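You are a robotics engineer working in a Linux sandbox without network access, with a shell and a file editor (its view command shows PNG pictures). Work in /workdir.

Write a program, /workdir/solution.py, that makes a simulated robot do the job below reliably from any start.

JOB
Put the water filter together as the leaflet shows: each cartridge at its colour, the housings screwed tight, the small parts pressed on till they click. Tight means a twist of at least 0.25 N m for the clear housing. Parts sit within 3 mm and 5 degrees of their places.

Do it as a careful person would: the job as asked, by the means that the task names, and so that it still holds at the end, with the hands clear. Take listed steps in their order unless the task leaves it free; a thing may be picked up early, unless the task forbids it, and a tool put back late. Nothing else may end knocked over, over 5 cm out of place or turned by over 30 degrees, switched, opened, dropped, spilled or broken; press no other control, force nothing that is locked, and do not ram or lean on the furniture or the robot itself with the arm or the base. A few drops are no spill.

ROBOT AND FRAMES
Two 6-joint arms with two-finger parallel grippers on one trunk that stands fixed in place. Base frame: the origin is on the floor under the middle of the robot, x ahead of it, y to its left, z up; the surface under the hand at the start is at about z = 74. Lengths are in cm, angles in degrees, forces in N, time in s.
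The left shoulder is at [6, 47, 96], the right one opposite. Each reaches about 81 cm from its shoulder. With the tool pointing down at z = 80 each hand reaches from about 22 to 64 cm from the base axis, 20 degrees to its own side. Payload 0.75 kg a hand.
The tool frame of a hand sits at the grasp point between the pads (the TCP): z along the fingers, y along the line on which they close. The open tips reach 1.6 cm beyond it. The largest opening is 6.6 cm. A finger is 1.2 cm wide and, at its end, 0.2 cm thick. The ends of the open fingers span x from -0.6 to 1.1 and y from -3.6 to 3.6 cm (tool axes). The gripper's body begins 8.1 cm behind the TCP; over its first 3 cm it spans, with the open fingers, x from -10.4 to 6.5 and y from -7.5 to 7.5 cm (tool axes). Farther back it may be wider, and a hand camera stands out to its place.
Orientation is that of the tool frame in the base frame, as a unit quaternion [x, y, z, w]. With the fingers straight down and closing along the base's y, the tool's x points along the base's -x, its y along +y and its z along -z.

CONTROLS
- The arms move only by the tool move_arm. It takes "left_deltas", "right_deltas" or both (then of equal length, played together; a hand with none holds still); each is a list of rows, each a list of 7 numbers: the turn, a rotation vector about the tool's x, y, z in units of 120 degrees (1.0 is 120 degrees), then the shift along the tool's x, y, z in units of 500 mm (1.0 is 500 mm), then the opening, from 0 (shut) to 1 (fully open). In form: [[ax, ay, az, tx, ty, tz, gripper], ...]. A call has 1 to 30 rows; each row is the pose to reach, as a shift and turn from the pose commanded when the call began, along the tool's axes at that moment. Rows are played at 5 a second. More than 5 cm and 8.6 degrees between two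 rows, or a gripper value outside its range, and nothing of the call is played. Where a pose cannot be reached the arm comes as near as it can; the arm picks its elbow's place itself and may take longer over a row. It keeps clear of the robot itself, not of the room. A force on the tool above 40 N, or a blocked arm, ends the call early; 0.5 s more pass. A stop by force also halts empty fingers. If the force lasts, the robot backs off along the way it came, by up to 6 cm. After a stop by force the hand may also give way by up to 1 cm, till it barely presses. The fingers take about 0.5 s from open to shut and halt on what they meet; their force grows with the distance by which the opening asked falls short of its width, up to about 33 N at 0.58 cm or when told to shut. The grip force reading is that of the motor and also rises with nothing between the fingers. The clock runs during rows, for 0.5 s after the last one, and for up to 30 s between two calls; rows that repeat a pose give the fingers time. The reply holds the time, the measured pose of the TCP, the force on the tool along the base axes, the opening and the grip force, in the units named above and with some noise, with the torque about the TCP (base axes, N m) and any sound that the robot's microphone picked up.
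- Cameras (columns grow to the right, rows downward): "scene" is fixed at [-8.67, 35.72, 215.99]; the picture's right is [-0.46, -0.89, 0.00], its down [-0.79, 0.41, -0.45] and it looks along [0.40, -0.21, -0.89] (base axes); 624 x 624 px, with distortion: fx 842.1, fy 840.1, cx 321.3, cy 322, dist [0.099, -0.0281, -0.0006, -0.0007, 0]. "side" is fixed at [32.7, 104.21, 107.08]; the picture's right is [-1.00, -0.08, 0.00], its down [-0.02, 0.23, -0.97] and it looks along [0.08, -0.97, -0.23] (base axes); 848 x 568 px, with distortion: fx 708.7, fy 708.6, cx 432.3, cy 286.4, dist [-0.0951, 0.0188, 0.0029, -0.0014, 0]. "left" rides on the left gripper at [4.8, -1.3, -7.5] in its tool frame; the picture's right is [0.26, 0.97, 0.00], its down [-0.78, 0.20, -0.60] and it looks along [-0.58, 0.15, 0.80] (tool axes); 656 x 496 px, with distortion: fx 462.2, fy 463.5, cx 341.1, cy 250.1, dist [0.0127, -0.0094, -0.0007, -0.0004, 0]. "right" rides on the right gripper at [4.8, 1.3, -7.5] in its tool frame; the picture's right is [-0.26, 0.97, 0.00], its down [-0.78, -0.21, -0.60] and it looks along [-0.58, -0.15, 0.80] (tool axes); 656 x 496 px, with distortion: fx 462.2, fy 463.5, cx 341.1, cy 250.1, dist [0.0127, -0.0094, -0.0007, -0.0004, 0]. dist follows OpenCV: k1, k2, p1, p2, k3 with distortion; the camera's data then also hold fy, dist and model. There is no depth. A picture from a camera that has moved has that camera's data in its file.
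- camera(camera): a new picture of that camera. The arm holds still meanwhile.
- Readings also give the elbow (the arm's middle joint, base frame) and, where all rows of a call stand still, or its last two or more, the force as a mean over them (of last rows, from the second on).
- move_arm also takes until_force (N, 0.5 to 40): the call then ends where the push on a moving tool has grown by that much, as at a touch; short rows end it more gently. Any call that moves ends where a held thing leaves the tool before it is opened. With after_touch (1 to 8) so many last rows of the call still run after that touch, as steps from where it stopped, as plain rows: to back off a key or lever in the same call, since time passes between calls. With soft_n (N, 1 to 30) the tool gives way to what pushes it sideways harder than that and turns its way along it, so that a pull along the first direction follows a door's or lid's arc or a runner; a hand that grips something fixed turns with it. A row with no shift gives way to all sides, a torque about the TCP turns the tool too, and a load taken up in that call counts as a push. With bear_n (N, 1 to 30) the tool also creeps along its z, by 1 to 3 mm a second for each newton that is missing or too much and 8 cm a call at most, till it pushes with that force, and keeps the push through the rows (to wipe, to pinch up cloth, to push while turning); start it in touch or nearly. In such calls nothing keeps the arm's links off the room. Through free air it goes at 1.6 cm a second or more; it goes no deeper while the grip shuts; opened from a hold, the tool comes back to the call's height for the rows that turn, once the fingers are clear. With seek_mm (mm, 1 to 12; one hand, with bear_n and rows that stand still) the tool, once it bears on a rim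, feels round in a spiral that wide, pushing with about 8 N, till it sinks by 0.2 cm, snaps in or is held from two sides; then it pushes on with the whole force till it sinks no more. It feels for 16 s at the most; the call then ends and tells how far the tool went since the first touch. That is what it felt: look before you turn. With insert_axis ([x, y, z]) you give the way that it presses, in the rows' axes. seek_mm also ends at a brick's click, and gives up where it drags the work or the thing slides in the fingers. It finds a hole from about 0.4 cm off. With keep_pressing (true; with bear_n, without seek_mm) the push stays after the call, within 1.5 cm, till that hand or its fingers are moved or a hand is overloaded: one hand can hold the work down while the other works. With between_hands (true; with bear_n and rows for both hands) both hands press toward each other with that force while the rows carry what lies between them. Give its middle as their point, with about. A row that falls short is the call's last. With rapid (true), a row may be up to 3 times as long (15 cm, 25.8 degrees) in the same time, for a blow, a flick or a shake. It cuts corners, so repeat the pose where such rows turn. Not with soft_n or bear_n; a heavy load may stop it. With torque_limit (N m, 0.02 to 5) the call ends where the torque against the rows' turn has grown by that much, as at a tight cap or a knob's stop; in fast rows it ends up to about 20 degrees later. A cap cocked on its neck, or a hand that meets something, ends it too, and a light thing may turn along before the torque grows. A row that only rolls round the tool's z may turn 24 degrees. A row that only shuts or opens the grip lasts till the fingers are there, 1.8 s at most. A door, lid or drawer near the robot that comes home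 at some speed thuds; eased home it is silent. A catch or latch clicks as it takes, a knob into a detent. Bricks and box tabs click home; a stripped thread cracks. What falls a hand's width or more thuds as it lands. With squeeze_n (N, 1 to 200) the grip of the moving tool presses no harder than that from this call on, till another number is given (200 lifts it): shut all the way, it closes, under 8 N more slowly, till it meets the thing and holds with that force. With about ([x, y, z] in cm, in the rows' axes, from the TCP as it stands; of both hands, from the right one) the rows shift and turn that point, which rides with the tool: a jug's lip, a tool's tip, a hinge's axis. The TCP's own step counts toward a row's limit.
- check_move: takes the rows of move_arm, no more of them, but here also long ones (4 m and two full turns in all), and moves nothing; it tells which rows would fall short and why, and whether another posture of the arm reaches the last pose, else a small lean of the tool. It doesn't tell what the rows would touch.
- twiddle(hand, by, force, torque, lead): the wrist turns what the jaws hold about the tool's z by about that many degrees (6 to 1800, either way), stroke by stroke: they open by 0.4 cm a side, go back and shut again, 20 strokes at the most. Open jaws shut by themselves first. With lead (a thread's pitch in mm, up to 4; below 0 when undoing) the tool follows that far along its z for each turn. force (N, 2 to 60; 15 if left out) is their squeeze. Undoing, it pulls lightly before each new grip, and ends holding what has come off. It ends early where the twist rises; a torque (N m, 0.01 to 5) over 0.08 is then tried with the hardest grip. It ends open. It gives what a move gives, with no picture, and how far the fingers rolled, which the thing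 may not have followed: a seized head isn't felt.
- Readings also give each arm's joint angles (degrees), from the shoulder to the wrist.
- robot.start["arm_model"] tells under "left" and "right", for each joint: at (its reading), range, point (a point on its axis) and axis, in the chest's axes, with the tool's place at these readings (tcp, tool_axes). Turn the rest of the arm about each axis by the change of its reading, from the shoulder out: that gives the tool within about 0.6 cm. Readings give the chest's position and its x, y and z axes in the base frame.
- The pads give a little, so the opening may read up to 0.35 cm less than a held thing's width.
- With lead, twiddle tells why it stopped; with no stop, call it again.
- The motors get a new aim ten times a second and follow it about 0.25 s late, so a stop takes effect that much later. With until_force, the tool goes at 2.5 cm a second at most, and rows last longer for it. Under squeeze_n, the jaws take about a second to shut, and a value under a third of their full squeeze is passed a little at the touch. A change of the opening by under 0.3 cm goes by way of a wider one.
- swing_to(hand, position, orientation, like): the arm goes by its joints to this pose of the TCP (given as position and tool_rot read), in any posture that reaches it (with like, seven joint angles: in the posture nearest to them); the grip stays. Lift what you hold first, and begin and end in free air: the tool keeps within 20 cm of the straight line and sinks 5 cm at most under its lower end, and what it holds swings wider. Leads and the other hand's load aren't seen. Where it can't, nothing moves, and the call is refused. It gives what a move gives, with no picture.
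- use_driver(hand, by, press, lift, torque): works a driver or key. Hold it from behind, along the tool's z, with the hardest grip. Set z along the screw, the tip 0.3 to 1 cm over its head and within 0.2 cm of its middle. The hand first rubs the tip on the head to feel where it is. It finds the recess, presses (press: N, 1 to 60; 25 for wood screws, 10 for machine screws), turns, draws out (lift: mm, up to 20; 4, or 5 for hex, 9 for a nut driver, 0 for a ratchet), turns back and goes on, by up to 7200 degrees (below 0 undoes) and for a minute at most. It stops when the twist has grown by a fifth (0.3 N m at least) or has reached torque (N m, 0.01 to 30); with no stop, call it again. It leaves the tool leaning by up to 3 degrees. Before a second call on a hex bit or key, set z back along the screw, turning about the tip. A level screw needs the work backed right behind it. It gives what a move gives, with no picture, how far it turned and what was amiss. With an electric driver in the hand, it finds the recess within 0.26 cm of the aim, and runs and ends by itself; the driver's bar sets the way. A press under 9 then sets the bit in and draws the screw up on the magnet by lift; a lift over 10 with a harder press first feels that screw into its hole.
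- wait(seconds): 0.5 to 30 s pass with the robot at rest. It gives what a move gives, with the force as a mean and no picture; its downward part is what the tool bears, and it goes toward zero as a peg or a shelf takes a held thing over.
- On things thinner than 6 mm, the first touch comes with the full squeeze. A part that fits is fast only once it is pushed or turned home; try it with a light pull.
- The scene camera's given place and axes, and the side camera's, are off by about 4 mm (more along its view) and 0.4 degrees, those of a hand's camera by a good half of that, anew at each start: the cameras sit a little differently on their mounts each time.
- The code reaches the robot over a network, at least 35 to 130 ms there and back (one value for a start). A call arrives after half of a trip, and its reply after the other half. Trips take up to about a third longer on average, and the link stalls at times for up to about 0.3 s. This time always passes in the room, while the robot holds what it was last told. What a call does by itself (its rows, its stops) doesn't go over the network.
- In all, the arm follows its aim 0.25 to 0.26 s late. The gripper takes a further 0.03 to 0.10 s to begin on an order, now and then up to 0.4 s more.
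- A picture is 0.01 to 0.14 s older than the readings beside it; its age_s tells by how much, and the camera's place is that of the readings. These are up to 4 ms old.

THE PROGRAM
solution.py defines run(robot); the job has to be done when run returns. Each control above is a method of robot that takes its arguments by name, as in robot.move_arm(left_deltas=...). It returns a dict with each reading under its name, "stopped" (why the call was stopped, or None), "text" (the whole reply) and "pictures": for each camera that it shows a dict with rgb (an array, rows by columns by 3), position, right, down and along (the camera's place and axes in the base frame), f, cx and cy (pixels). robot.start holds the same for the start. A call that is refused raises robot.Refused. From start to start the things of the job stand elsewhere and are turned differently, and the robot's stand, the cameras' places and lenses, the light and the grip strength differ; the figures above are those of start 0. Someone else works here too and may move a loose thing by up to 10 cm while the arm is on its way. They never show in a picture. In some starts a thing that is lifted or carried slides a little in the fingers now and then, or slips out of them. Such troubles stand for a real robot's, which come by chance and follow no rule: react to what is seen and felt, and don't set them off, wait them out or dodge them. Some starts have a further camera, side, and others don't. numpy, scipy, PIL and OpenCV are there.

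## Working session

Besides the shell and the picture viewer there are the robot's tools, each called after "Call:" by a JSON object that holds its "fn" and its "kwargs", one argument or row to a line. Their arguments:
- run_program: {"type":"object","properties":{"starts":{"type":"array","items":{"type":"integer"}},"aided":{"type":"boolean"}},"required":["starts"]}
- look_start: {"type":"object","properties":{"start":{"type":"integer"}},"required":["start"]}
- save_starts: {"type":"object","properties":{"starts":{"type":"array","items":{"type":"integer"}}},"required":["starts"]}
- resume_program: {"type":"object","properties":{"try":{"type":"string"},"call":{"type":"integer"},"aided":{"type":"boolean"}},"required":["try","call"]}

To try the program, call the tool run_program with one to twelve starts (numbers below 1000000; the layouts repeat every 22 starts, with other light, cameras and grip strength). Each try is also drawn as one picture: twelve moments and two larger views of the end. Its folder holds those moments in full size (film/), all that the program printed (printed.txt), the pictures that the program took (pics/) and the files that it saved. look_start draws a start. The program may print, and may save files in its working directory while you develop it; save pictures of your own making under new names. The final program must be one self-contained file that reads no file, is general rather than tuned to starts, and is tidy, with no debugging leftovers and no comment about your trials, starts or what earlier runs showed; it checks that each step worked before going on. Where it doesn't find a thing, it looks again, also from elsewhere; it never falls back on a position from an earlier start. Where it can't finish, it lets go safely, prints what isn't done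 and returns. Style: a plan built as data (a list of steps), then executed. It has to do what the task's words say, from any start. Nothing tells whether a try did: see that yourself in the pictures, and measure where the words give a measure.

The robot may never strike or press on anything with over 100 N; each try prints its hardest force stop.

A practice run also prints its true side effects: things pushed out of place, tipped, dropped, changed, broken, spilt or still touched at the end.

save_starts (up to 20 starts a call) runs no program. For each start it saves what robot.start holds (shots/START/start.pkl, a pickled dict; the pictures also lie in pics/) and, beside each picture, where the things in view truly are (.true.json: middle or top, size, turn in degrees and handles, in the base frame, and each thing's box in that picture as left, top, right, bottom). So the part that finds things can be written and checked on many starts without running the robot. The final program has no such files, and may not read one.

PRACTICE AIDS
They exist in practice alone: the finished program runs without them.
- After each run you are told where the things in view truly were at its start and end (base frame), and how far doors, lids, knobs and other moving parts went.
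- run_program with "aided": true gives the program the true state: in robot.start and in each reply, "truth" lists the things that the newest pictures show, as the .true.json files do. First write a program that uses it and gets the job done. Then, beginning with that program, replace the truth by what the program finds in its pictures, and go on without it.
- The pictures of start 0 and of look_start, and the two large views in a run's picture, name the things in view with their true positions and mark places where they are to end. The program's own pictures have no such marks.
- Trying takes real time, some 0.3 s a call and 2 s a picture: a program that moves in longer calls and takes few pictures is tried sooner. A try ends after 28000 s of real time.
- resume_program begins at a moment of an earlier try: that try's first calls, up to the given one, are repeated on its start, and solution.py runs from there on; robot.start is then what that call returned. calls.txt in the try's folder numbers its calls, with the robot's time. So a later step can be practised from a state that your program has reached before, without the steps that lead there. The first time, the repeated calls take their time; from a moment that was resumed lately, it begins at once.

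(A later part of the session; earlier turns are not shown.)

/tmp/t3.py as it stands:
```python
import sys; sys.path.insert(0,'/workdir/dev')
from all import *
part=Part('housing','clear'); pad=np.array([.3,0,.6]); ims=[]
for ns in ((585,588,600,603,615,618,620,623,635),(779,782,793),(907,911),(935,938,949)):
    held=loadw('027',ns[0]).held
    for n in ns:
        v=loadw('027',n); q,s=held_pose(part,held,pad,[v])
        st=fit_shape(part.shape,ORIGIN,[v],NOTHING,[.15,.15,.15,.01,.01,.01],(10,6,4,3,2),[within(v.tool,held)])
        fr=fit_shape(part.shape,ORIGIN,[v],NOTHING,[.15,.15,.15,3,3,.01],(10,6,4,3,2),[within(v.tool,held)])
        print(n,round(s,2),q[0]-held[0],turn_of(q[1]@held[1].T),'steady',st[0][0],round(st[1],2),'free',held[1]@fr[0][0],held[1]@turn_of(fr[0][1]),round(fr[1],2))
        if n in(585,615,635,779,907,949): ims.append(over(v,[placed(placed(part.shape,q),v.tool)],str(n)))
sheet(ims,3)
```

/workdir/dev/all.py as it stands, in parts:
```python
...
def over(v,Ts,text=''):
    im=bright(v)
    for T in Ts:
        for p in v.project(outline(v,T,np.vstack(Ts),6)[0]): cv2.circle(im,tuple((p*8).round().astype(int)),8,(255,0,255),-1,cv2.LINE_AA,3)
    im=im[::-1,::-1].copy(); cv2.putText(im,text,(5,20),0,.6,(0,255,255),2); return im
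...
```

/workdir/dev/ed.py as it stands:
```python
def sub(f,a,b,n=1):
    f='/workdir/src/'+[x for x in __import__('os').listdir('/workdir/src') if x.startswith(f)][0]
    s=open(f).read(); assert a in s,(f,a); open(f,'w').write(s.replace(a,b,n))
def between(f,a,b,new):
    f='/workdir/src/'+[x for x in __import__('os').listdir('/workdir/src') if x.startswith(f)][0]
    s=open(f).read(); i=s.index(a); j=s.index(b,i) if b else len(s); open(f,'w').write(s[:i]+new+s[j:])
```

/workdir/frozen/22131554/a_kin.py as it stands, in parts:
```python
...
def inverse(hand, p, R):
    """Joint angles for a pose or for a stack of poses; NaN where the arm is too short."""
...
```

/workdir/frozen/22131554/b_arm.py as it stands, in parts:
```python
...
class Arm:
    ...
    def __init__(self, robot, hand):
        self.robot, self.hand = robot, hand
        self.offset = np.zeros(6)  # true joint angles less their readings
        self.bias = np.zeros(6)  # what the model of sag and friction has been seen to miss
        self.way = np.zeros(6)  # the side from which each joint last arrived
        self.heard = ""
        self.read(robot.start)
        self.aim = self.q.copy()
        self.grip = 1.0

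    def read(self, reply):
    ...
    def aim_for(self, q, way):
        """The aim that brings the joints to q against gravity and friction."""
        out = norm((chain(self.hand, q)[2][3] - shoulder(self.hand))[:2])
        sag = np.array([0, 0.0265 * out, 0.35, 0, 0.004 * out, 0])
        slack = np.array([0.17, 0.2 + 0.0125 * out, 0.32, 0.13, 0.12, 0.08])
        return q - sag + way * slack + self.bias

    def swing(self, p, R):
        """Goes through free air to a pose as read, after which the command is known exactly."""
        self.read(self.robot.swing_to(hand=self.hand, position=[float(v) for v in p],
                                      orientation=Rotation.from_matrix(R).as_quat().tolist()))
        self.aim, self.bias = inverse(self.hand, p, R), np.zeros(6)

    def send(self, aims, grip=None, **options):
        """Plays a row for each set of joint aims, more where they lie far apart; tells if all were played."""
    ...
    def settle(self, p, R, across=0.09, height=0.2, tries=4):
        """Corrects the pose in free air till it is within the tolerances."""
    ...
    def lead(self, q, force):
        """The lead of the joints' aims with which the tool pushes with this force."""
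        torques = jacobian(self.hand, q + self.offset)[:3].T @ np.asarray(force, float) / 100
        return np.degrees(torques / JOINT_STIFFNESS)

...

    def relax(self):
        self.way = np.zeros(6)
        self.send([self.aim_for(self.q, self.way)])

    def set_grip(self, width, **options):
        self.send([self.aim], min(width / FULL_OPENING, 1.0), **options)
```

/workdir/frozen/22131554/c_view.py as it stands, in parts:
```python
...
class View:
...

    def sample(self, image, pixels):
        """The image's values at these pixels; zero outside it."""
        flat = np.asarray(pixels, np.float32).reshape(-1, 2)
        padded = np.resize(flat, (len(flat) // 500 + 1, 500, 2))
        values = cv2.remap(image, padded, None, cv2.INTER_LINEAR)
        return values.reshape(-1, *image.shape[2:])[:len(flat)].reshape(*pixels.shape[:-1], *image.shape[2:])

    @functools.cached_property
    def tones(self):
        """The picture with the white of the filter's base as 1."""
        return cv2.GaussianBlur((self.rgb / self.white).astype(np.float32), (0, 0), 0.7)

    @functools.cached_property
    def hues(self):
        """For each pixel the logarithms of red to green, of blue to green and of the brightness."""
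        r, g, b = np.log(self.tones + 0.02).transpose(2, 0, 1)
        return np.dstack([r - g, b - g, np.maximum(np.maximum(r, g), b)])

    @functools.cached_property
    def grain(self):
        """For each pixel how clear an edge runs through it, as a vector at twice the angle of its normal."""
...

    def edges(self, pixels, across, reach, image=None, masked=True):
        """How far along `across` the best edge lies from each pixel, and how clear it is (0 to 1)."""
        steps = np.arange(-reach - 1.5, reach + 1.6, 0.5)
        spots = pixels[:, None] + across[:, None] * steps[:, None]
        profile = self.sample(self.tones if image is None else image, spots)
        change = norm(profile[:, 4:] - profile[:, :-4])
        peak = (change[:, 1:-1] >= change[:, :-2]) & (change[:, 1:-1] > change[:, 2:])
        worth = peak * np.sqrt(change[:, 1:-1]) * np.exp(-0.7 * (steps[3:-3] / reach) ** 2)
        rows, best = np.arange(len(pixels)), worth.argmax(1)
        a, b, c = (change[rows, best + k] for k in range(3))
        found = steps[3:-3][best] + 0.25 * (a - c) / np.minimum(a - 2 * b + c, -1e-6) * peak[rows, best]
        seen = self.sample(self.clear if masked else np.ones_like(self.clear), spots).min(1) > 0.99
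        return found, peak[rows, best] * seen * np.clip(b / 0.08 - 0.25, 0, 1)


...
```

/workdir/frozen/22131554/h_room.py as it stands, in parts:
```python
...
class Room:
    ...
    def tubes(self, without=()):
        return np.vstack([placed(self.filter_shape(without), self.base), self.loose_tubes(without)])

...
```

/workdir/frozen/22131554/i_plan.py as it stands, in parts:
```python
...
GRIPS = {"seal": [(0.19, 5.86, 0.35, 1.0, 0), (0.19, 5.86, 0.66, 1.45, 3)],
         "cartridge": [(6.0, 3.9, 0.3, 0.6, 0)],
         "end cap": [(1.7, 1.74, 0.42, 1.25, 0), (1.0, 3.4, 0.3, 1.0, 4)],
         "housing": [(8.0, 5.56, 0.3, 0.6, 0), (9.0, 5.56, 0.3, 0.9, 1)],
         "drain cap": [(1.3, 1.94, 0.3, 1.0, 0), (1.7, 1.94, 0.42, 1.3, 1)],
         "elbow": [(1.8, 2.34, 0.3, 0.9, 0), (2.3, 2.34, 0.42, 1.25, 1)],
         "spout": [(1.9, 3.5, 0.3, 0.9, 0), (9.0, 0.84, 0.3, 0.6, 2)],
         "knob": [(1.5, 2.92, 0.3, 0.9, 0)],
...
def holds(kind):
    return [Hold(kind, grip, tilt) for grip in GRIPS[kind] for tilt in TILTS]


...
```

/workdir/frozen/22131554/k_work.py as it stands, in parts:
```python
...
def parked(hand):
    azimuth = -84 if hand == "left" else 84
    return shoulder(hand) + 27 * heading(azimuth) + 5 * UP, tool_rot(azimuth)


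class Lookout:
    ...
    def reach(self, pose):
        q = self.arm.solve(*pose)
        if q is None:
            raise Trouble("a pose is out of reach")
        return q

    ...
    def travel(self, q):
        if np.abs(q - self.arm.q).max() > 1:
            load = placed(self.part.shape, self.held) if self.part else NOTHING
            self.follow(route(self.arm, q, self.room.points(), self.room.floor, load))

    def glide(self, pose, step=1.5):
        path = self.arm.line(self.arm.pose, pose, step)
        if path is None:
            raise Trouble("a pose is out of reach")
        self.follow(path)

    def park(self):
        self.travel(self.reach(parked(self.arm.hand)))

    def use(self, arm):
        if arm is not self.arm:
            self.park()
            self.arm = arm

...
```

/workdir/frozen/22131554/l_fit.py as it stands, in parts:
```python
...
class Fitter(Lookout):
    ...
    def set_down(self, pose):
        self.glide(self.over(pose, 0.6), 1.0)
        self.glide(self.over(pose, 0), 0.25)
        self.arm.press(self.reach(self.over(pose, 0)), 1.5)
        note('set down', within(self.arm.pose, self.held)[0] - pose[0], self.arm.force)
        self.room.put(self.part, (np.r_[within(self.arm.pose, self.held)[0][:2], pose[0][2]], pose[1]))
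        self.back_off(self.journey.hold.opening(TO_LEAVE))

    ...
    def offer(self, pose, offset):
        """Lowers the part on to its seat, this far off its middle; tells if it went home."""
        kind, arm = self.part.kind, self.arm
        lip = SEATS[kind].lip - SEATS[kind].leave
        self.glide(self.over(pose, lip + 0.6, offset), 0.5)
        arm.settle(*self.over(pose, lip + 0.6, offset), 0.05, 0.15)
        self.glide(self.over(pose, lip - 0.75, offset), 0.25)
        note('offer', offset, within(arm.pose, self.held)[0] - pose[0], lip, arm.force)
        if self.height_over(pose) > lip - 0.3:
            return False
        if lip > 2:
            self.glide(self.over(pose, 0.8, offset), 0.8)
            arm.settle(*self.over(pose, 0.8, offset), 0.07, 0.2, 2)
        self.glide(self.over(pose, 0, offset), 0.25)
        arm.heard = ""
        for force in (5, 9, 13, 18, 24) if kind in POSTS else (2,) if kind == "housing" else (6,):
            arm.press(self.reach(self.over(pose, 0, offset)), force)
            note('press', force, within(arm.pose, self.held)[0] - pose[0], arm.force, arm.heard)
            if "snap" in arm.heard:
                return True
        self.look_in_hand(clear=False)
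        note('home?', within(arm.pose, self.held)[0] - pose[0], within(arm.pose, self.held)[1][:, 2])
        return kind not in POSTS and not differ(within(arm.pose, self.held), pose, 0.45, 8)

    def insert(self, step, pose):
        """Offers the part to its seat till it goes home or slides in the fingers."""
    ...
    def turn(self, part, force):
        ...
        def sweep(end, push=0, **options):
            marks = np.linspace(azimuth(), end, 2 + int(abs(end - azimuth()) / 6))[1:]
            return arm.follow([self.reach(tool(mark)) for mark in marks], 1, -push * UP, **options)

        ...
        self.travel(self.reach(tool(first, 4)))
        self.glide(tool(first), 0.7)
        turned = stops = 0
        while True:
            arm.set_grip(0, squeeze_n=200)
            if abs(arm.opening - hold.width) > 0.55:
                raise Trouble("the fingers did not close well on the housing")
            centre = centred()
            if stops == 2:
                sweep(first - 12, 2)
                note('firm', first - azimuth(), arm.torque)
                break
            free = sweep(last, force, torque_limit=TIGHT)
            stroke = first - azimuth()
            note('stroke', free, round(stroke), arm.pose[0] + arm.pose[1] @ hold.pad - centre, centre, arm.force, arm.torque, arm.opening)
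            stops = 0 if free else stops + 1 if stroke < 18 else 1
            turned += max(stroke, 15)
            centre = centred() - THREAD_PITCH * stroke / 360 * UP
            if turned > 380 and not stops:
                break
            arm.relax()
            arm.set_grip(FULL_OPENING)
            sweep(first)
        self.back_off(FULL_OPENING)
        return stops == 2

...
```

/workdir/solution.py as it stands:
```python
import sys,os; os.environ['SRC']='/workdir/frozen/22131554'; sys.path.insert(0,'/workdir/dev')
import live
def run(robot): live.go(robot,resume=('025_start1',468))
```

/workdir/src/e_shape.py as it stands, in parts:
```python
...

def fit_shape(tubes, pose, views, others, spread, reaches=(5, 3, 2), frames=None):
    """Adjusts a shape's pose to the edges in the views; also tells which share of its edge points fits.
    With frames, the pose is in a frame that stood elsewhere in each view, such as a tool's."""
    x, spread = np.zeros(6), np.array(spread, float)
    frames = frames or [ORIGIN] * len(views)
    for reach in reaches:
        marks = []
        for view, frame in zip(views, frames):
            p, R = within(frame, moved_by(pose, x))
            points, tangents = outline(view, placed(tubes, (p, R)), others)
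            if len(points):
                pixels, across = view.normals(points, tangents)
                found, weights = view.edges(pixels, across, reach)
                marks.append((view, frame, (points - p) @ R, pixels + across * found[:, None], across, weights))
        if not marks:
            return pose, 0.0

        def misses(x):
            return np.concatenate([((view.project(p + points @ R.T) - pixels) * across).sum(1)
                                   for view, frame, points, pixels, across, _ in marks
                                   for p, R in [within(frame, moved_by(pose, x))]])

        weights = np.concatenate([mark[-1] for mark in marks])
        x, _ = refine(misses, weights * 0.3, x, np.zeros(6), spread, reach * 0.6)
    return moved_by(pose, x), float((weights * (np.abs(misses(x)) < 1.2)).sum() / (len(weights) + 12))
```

View /workdir/pics/s.png

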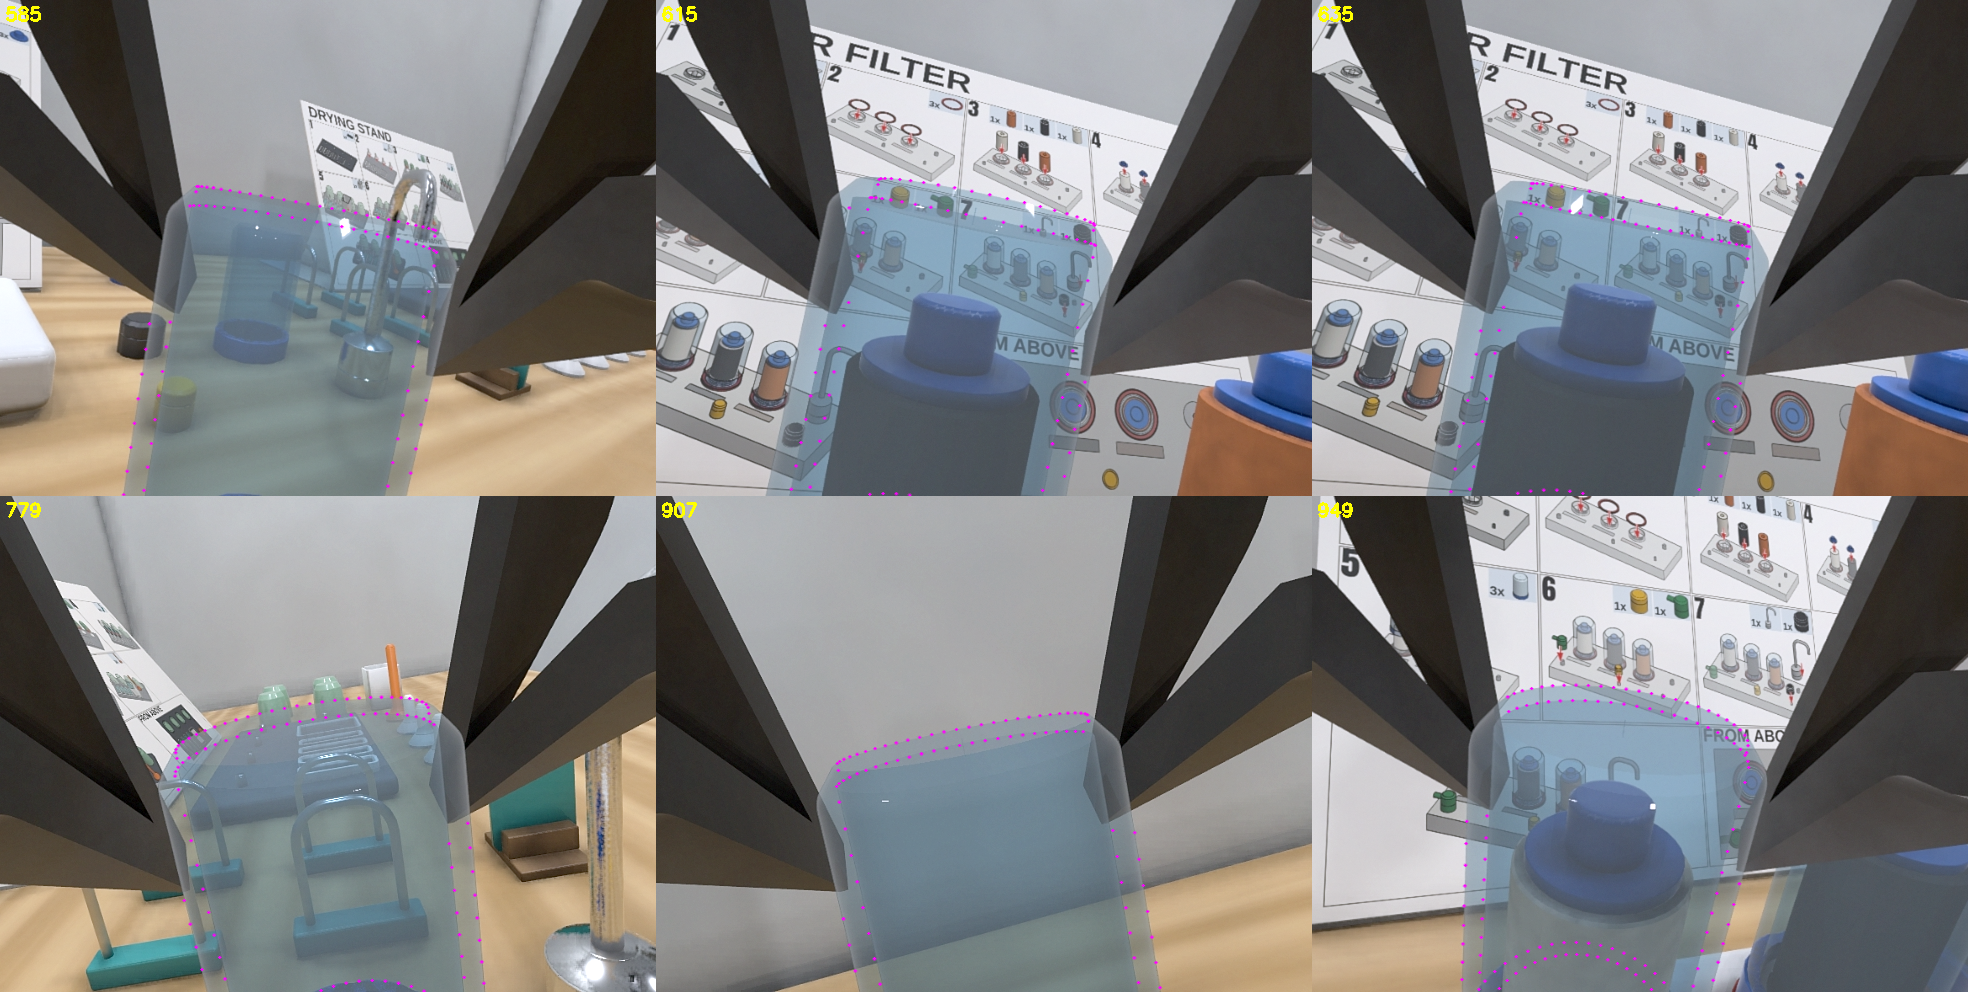

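```bash
cd /workdir; export OMP_NUM_THREADS=1 OPENBLAS_NUM_THREADS=1; python - <<'E'
import sys; sys.path.insert(0,'/workdir/dev')
from ed import *
sub('e','''frames=None):
    """Adjusts a shape's pose to the edges in the views; also tells which share of its edge points fits.
    With frames, the pose is in a frame that stood elsewhere in each view, such as a tool's."""
    x, spread = np.zeros(6), np.array(spread, float)
''','''frames=None):
    """Adjusts a shape's pose to the edges in the views; also tells which share of its edge points fits.
    With frames, the pose is in a frame that stood elsewhere in each view, such as a tool's.
    A shape that is mostly clear goes by its tint alone."""
    x, spread, tinted = np.zeros(6), np.array(spread, float), tubes[:, 9].mean() < 0.3
''')
sub('e','found, weights = view.edges(pixels, across, reach)','found, weights = view.edges(pixels, across, reach, view.tints if tinted else view.tones)')
sub('c','''    @functools.cached_property
    def grain(''','''    @functools.cached_property
    def tints(self):
        return cv2.GaussianBlur(self.hues[..., :2] * TINT, (0, 0), 0.8)

    @functools.cached_property
    def grain(''')
sub('c','image=None, masked','image, masked')
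sub('c','self.tones if image is None else image','image')
E
sed -i 's/^part=Part/import all as A; A.TINT=float(sys.argv[1])\npart=Part/' /tmp/t3.py; python /tmp/t3.py 0.7;  python /tmp/t3.py 1.2
```

```text
585 0.15 [0.02 0.03 0.01] [ 0.  0. -0.] steady [ 0.02  0.03 -0.02] 0.15 free [ 0.03  0.02 -0.01] [ 0.06  0.16 -0.07] 0.16
588 0.13 [ 0.09  0.04 -0.02] [-0. -0.  0.] steady [-0.02  0.08 -0.05] 0.13 free [ 0.08  0.05 -0.  ] [-0.14 -0.35  0.15] 0.12
600 0.15 [ 0.05  0.02 -0.01] [ 0. -0. -0.] steady [-0.01  0.04 -0.04] 0.15 free [0.04 0.01 0.01] [ 0.08 -0.59 -0.1 ] 0.14
603 0.13 [ 0.08  0.06 -0.  ] [-0. -0.  0.] steady [ 0.01  0.08 -0.05] 0.13 free [ 0.08  0.06 -0.  ] [-0.1  -0.23  0.11] 0.13
615 0.13 [ 0.65  0.02 -0.82] [-0.08  7.28  0.08] steady [-0.05 -0.03  0.07] 0.05 free [-0.04 -0.02 -0.05] [-0.   -1.5  -0.01] 0.07
618 0.12 [ 0.52  0.02 -0.64] [ 0.06  5.89 -0.08] steady [0.01 0.06 0.1 ] 0.05 free [-0.1   0.09 -0.09] [-0.55 -2.09  0.59] 0.07
620 0.13 [ 0.52  0.04 -0.64] [ 0.01  5.92 -0.02] steady [0.01 0.06 0.2 ] 0.05 free [-0.11  0.09 -0.09] [-0.5  -2.01  0.54] 0.08
623 0.13 [ 0.51  0.03 -0.63] [ 0.05  5.85 -0.06] steady [0.01 0.05 0.04] 0.07 free [-0.08  0.12 -0.1 ] [-0.7  -2.5   0.75] 0.08
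635 0.15 [ 0.5   0.03 -0.57] [-0.1   5.17  0.12] steady [-0.05  0.03  0.08] 0.11 free [-0.06  0.11 -0.03] [-0.69 -1.65  0.75] 0.16
779 0.3 [0.03 0.02 0.06] [-0. -0.  0.] steady [ 0.02 -0.01 -0.07] 0.3 free [0.01 0.05 0.1 ] [-0.32 -0.73  0.28] 0.3
782 0.16 [0.04 0.02 0.07] [-0.  0.  0.] steady [ 0.02 -0.01 -0.08] 0.16 free [0.04 0.06 0.07] [-0.36 -0.35  0.32] 0.17
793 0.14 [ 0.07 -0.02  0.09] [-0.  0.  0.] steady [-0.02 -0.01 -0.12] 0.14 free [0.09 0.01 0.07] [-0.21  0.31  0.18] 0.14
907 0.12 [ 0.06 -0.01  0.01] [-0. -0.  0.] steady [-0.03 -0.01 -0.05] 0.12 free [ 0.06 -0.01  0.02] [-0.01 -0.07  0.01] 0.12
911 0.12 [ 0.07  0.01 -0.02] [-0. -0.  0.] steady [-0.06  0.   -0.04] 0.12 free [0.04 0.   0.01] [ 0.01 -0.38 -0.01] 0.12
935 0.33 [-0.01  0.01  0.06] [ 0. -0. -0.] steady [ 0.01 -0.04 -0.05] 0.33 free [ 0.   -0.01  0.03] [-0.04 -0.69  0.03] 0.31
938 0.21 [0.02 0.02 0.04] [ 0. -0. -0.] steady [ 0.02 -0.01 -0.04] 0.21 free [ 0.01 -0.    0.05] [ 0.15 -0.35 -0.1 ] 0.21
949 0.14 [0.07 0.   0.01] [-0. -0.  0.] steady [ 0.    0.05 -0.04] 0.14 free [0.05 0.03 0.02] [-0.24 -0.18  0.16] 0.16
585 0.35 [-0.02  0.04  0.05] [-0.  0.  0.] steady [ 0.06 -0.01 -0.02] 0.35 free [-0.02  0.05  0.05] [-0.06  0.28  0.07] 0.31
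588 0.32 [ 0.08  0.04 -0.02] [-0.  0.  0.] steady [-0.01  0.08 -0.05] 0.32 free [ 0.09  0.06 -0.02] [-0.2  -0.22  0.22] 0.27
600 0.3 [ 0.06  0.02 -0.01] [ 0. -0. -0.] steady [-0.01  0.05 -0.04] 0.3 free [0.04 0.02 0.02] [ 0.04 -0.61 -0.06] 0.29
603 0.3 [ 0.08  0.06 -0.01] [-0. -0.  0.] steady [ 0.01  0.08 -0.05] 0.3 free [0.06 0.08 0.02] [-0.14 -0.16  0.15] 0.3
615 0.3 [-0.17  0.1   0.02] [-0.65  5.24  0.78] steady [-0.08  0.1   0.1 ] 0.1 free [-0.03  0.12 -0.13] [-0.77 -0.96  0.84] 0.17
618 0.3 [ 0.5   0.04 -0.62] [ 0.    5.76 -0.  ] steady [-0.01  0.09  0.09] 0.14 free [-0.12  0.16 -0.04] [-0.97 -2.99  1.04] 0.2
620 0.3 [ 0.49  0.06 -0.61] [-0.06  5.72  0.07] steady [-0.02  0.09  0.12] 0.12 free [-0.14  0.15 -0.03] [-0.93 -2.76  0.99] 0.2
623 0.29 [ 0.48  0.05 -0.61] [-0.04  5.66  0.04] steady [-0.04  0.13  0.05] 0.18 free [-0.1   0.16 -0.05] [-1.03 -3.14  1.1 ] 0.2
635 0.29 [ 0.47  0.04 -0.55] [-0.22  4.66  0.26] steady [-0.07  0.09  0.08] 0.18 free [-0.06  0.12 -0.03] [-0.81 -1.81  0.88] 0.3
779 0.43 [0.03 0.02 0.07] [-0.  0.  0.] steady [ 0.03 -0.02 -0.07] 0.43 free [0.04 0.08 0.06] [-0.6  -0.01  0.52] 0.46
782 0.33 [0.04 0.02 0.07] [-0.  0.  0.] steady [ 0.02 -0.01 -0.08] 0.33 free [0.04 0.09 0.06] [-0.64 -0.25  0.55] 0.37
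793 0.32 [ 0.07 -0.02  0.09] [-0.  0.  0.] steady [-0.02 -0.01 -0.12] 0.32 free [0.1  0.02 0.06] [-0.24  0.29  0.2 ] 0.32
907 0.24 [ 0.06 -0.01  0.01] [-0. -0.  0.] steady [-0.03 -0.01 -0.05] 0.24 free [ 0.06 -0.01  0.01] [ 0. -0. -0.] 0.25
911 0.17 [ 0.07  0.01 -0.01] [-0. -0.  0.] steady [-0.05  0.01 -0.04] 0.17 free [0.05 0.01 0.01] [-0.03 -0.29  0.04] 0.17
935 0.53 [-0.02  0.01  0.07] [ 0.  0. -0.] steady [ 0.01 -0.05 -0.05] 0.53 free [-0.01 -0.    0.06] [ 0.14 -0.26 -0.09] 0.54
938 0.41 [0.02 0.02 0.04] [ 0. -0. -0.] steady [ 0.02 -0.01 -0.05] 0.41 free [ 0.01 -0.01  0.05] [ 0.18 -0.34 -0.12] 0.4
949 0.34 [0.05 0.01 0.02] [-0.  0.  0.] steady [ 0.01  0.03 -0.05] 0.34 free [0.05 0.03 0.02] [-0.19 -0.13  0.13] 0.32
```

```bash
cd /workdir; export OMP_NUM_THREADS=1 OPENBLAS_NUM_THREADS=1; python /tmp/t3.py 2.5 | cut -c1-100; cat > /tmp/e3.py <<'E'
import sys; sys.path.insert(0,'/workdir/dev')
from ed import *
sub('c','* TINT','* 2.5')
sub('b','''        self.heard = ""
        self.read(robot.start)''','''        self.heard = ""
        self.stopped = False  # a stop leaves the command known only roughly, till the next swing
        self.read(robot.start)''')
sub('b','''self.aim, self.bias = inverse(self.hand, p, R), np.zeros(6)''','''self.aim, self.bias, self.stopped = inverse(self.hand, p, R), np.zeros(6), False''')
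sub('b','''                self.aim = self.q.copy()
                return False''','''                self.bias, self.stopped = np.zeros(6), True
                self.aim = self.aim_for(self.q, 0)
                return False''')
between('b','    def relax(','    def set_grip(','''    def relax(self):
        """Eases a push off by small steps, so that nothing is jerked up."""
        self.way = np.sign(self.lead(self.q, -UP)) * [0, 0.6, 0.6, 0, 0.6, 0]
        self.send(self.arc(self.aim, self.aim_for(self.q, self.way), 0.5, 1.0))

''')
sub('k','''        self.travel(self.reach(parked(self.arm.hand)))

    def use(self, arm):
        if arm is not self.arm:''','''        self.travel(self.reach(parked(self.arm.hand)))
        if self.arm.stopped:
            self.arm.swing(*parked(self.arm.hand))

    def use(self, arm):
        if arm is not self.arm or arm.stopped:''')
sub('l','''        self.glide(self.over(pose, 0.6), 1.0)
''','''        self.glide(self.over(pose, 0.7), 1.0)
        self.arm.settle(*self.over(pose, 0.7), 0.3, 0.2, 2)
''')
sub('l','''        arm.heard = ""
        for force in''','''        for force in''')
sub('l','''        lip = SEATS[kind].lip - SEATS[kind].leave
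''','''        lip, arm.heard = SEATS[kind].lip - SEATS[kind].leave, ""
''')
sub('l','(5, 9, 13, 18, 24)','(4, 8, 12, 16)')
between('l','''            if stops == 2:
                sweep(first - 12''','''            free = sweep''','')
sub('l','if turned > 380 and not stops:','if stops == 2 or turned > 380 and not stops:')
sub('i','(9.0, 0.84, 0.3, 0.6, 2)]','(5.2, 0.84, 0.3, 0.6, 1.5), (9.0, 0.84, 0.3, 0.6, 5)]')
sub('i','''"cartridge": [(6.0, 3.9, 0.3, 0.6, 0)]''','''"cartridge": [(5.2, 3.9, 0.3, 0.6, 0), (6.5, 3.9, 0.3, 1.1, 2)]''')
sub('i','''"housing": [(8.0, 5.56, 0.3, 0.6, 0), (9.0, 5.56, 0.3, 0.9, 1)]''','''"housing": [(7.2, 5.56, 0.3, 0.6, 0), (8.5, 5.56, 0.3, 0.9, 1)]''')
E
python /tmp/e3.py; python - <<'E'
import sys; sys.path.insert(0,'/workdir/dev')
from all import *
for k in ('spout','housing','cartridge'):
    print(k,[(h.height,h.tilt,round(h.cost.min(),1),int(np.isfinite(h.cost).sum())) for h in holds(k)])
E
grep -n "heard" src/*.py
```

```text
585 0.54 [-0.02  0.04  0.05] [-0.  0.  0.] steady [ 0.06 -0.02 -0.02] 0.54 free [-0.04  0.06  0.07] 
588 0.45 [0.03 0.05 0.03] [-0.  0.  0.] steady [ 0.04  0.03 -0.04] 0.45 free [0.03 0.07 0.02] [-0.12
600 0.49 [0.04 0.04 0.01] [ 0. -0. -0.] steady [ 0.02  0.04 -0.04] 0.49 free [0.02 0.04 0.04] [-0.  
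603 0.48 [0.04 0.05 0.03] [-0.  0.  0.] steady [ 0.04  0.04 -0.05] 0.48 free [0.02 0.08 0.06] [-0.14
615 0.5 [-0.16  0.11  0.02] [-0.64  5.38  0.78] steady [-0.1   0.13  0.12] 0.22 free [-0.02  0.14 -0
618 0.53 [ 0.51  0.06 -0.66] [-0.07  6.37  0.09] steady [-0.06  0.15  0.06] 0.36 free [ 0.06  0.15 -
620 0.48 [ 0.47  0.06 -0.6 ] [-0.09  5.58  0.1 ] steady [-0.02  0.1   0.05] 0.35 free [ 0.05  0.13 -
623 0.47 [ 0.5   0.04 -0.65] [ 0.01  6.26 -0.  ] steady [-0.05  0.15  0.05] 0.38 free [ 0.07  0.14 -
635 0.51 [-0.3   0.06  0.25] [-0.46  3.06  0.54] steady [-0.03  0.12  0.06] 0.3 free [-0.06  0.13 -0
779 0.52 [0.03 0.02 0.07] [-0.  0.  0.] steady [ 0.03 -0.02 -0.07] 0.52 free [0.03 0.08 0.06] [-0.62
782 0.67 [0.03 0.09 0.07] [-0.63 -0.37  0.55] steady [ 0.02 -0.01 -0.07] 0.52 free [0.03 0.09 0.07] 
793 0.55 [ 0.07 -0.02  0.09] [-0.  0.  0.] steady [-0.02 -0.01 -0.11] 0.55 free [0.09 0.02 0.06] [-0
907 0.49 [ 0.05 -0.02  0.02] [-0.  0.  0.] steady [-0.02 -0.02 -0.05] 0.49 free [ 0.05 -0.02  0.02] 
911 0.27 [ 0.07  0.01 -0.02] [-0. -0.  0.] steady [-0.06  0.01 -0.04] 0.27 free [ 0.05  0.02 -0.  ] 
935 0.64 [-0.02  0.01  0.08] [ 0. -0. -0.] steady [ 0.01 -0.06 -0.05] 0.64 free [-0.02  0.    0.07] 
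938 0.64 [0.01 0.01 0.05] [ 0.  0. -0.] steady [ 0.01 -0.02 -0.05] 0.64 free [ 0.   -0.01  0.05] [ 0
949 0.52 [0.04 0.02 0.02] [ 0.  0. -0.] steady [ 0.02  0.02 -0.05] 0.52 free [0.05 0.02 0.02] [ 0.01
spout [(1.9, 0, np.float64(inf), 0), (1.9, 10, np.float64(inf), 0), (1.9, 18, np.float64(inf), 0), (1.9, 26, np.float64(inf), 0), (1.9, 34, np.float64(inf), 0), (1.9, 41, np.float64(1.0), 17), (1.9, 48, np.float64(0.7), 23), (1.9, 55, np.float64(1.3), 27), (1.9, 61, np.float64(1.9), 31), (1.9, 90, np.float64(3.0), 36), (1.9, 125, np.float64(3.0), 36), (1.9, -50, np.float64(3.0), 30), (5.2, 0, np.float64(inf), 0), (5.2, 10, np.float64(inf), 0), (5.2, 18, np.float64(inf), 0), (5.2, 26, np.float64(2.6), 17), (5.2, 34, np.float64(1.7), 21), (5.2, 41, np.float64(1.8), 23), (5.2, 48, np.float64(2.2), 25), (5.2, 55, np.float64(2.8), 27), (5.2, 61, np.float64(3.4), 27), (5.2, 90, np.float64(4.5), 36), (5.2, 125, np.float64(inf), 0), (5.2, -50, np.float64(4.5), 26), (9.0, 0, np.float64(6.4), 2), (9.0, 10, np.float64(5.6), 4), (9.0, 18, np.float64(5.2), 6), (9.0, 26, np.float64(5.0), 10), (9.0, 34, np.float64(5.1), 20), (9.0, 41, np.float64(5.3), 22), (9.0, 48, np.float64(5.7), 24), (9.0, 55, np.float64(6.3), 26), (9.0, 61, np.float64(6.9), 26), (9.0, 90, np.float64(8.0), 30), (9.0, 125, np.float64(8.5), 36), (9.0, -50, np.float64(8.0), 26)]
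housing [(7.2, 0, np.float64(1.4), 36), (7.2, 10, np.float64(0.6), 36), (7.2, 18, np.float64(0.2), 36), (7.2, 26, np.float64(0.0), 36), (7.2, 34, np.float64(0.1), 36), (7.2, 41, np.float64(0.3), 36), (7.2, 48, np.float64(0.7), 36), (7.2, 55, np.float64(1.3), 36), (7.2, 61, np.float64(1.9), 36), (7.2, 90, np.float64(3.0), 36), (7.2, 125, np.float64(3.7), 36), (7.2, -50, np.float64(3.0), 36), (8.5, 0, np.float64(2.4), 36), (8.5, 10, np.float64(1.6), 36), (8.5, 18, np.float64(1.2), 36), (8.5, 26, np.float64(1.0), 36), (8.5, 34, np.float64(1.1), 36), (8.5, 41, np.float64(1.3), 36), (8.5, 48, np.float64(1.7), 36), (8.5, 55, np.float64(2.3), 36), (8.5, 61, np.float64(2.9), 36), (8.5, 90, np.float64(4.0), 36), (8.5, 125, np.float64(5.4), 36), (8.5, -50, np.float64(4.0), 36)]
cartridge [(5.2, 0, np.float64(1.4), 36), (5.2, 10, np.float64(0.6), 36), (5.2, 18, np.float64(0.2), 36), (5.2, 26, np.float64(0.0), 36), (5.2, 34, np.float64(0.1), 36), (5.2, 41, np.float64(0.3), 36), (5.2, 48, np.float64(0.7), 36), (5.2, 55, np.float64(1.3), 36), (5.2, 61, np.float64(1.9), 36), (5.2, 90, np.float64(3.0), 36), (5.2, 125, np.float64(3.0), 36), (5.2, -50, np.float64(3.0), 36), (6.5, 0, np.float64(3.4), 36), (6.5, 10, np.float64(2.6), 36), (6.5, 18, np.float64(2.2), 36), (6.5, 26, np.float64(2.0), 36), (6.5, 34, np.float64(2.1), 36), (6.5, 41, np.float64(2.3), 36), (6.5, 48, np.float64(2.7), 36), (6.5, 55, np.float64(3.3), 36), (6.5, 61, np.float64(3.9), 36), (6.5, 90, np.float64(5.0), 36), (6.5, 125, np.float64(5.0), 36), (6.5, -50, np.float64(5.0), 36)]
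src/b_arm.py:13:        self.heard = ""
src/b_arm.py:67:            self.heard += str(reply.get("heard", ""))
src/l_fit.py:111:        lip, arm.heard = SEATS[kind].lip - SEATS[kind].leave, ""
src/l_fit.py:124:            note('press', force, within(arm.pose, self.held)[0] - pose[0], arm.force, arm.heard)
src/l_fit.py:125:            if "snap" in arm.heard:
```

```bash
cd /workdir; ls; ls src dev; wc -l src/*.py; cat dev/launch.sh; cat dev/live.py
```

```text
dev
frozen
keep
pics
runs
shots
solution.py
src
start0
tbl.py
dev:
__pycache__
all.py
ba.py
basefit.py
cal.py
cal3.pkl
calls.py
colours.py
ed.py
exp.py
fd.py
fingers.pkl
fingers.py
fingers2.py
fit.py
fit2.py
geo.py
geomfit.py
grip.py
hook.py
kin.py
launch.sh
lay.py
live.py
mv.py
partfit.py
pl.py
plot.py
s3.py
sh.py
sheet.py
sv.py
t.py

src:
a_kin.py
b_arm.py
c_view.py
d_calib.py
e_shape.py
f_parts.py
g_find.py
h_room.py
i_plan.py
j_ways.py
k_work.py
l_fit.py
m_job.py
   125 src/a_kin.py
   135 src/b_arm.py
   107 src/c_view.py
   166 src/d_calib.py
   168 src/e_shape.py
    75 src/f_parts.py
   205 src/g_find.py
   167 src/h_room.py
   192 src/i_plan.py
   186 src/j_ways.py
   215 src/k_work.py
   333 src/l_fit.py
    58 src/m_job.py
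  2132 total
#!/bin/bash
# usage: launch.sh 'arguments of go'   -- freezes the sources and writes a development solution.py
d=/workdir/frozen/$(date +%d%H%M%S); mkdir -p $d; cp /workdir/src/*.py $d
cat > /workdir/solution.py <<F
import sys,os; os.environ['SRC']='$d'; sys.path.insert(0,'/workdir/dev')
import live
def run(robot): live.go(robot,$1)
F
# development only: logging, pictures and checkpoints round the real program
import all as A
from all import *
from hook import *
import hook,traceback,resource
ST=dict(robot=None,n=0)
def fmt(x):
    if isinstance(x,(float,np.floating)): return f'{x:.2f}'
    if isinstance(x,np.ndarray): return '['+' '.join(fmt(v) for v in x)+']'
    if isinstance(x,(tuple,list)): return '('+' '.join(fmt(v) for v in x)+')'
    return str(x)
def note(*a): say(f"{ST['robot'].n:4d}",*map(fmt,a))
def shot(v,Ts,name=''):
    im=bright(v); n=ST['robot'].n
    for T in Ts:
        for p in v.project(outline(v,T,np.vstack(Ts),6)[0]): cv2.circle(im,tuple((p*8).round().astype(int)),6,(255,0,255),-1,cv2.LINE_AA,3)
    cv2.imwrite(f'v{v.call:04d}_{name}.jpg',im[::-1,::-1])
A.note,A.shot=note,shot
_look=Lookout.look
def look(s):
    v=_look(s); v.call=s.robot.n
    d={k:x for k,x in v.__dict__.items() if k not in('clear','rgb')}; d['png']=cv2.imencode('.png',v.rgb)[1]; d['held']=s.held; d['part']=s.part and s.part.name; d['hand']=s.arm.hand
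    pickle.dump(d,open(f'w{v.call:04d}.pkl','wb')); return v
Lookout.look=look
_persist=A.persist
def persist(f,action,tries=8):
    step=getattr(action,'args',[None])[0]
    if f.room: checkpoint(f.robot,(f,ST.get('plan')),f'{step and tuple(step)} mem={resource.getrusage(0).ru_maxrss//1000} cpu={time.process_time():.0f}')
    if step and ST.get('until') and ST['until'](step): raise SystemError('stop here')
    if step and f.robot.truth and ST.get('truth'): pass
    return _persist(f,action,tries)
A.persist=persist
_mp=A.shut_in
def shut_in(arms,room,plan):
    e=_mp(arms,room,plan); ST['plan']=e+[s for s in plan if s not in e]; note('early',[s.kind for s in e]); return e
A.shut_in=shut_in
def go(robot,until=None,resume=None,only=None):
    robot=ST['robot']=Spy(robot); ST['until']=until
    try:
        if resume:
            f,plan=restore(robot,*resume); ST['plan']=plan
            if plan is None:
                persist(f,f.draw_base_near); plan=make_plan(f.room,('white','black','orange')); shut_in(f.arms,f.room,plan); plan=ST['plan']
            for step in plan:
                if any(p.seat and p.step==step for p in f.room.parts) or only and not only(step): continue
                persist(f,functools.partial(f.fit,step))
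            persist(f,f.park)
        else: A.run(robot)
    except BaseException as e: say(traceback.format_exc() if not isinstance(e,SystemError) else 'stopped'); print('ended by',repr(e))
    say(f'== end t={robot.t} real={time.time()-T0:.0f}')
```

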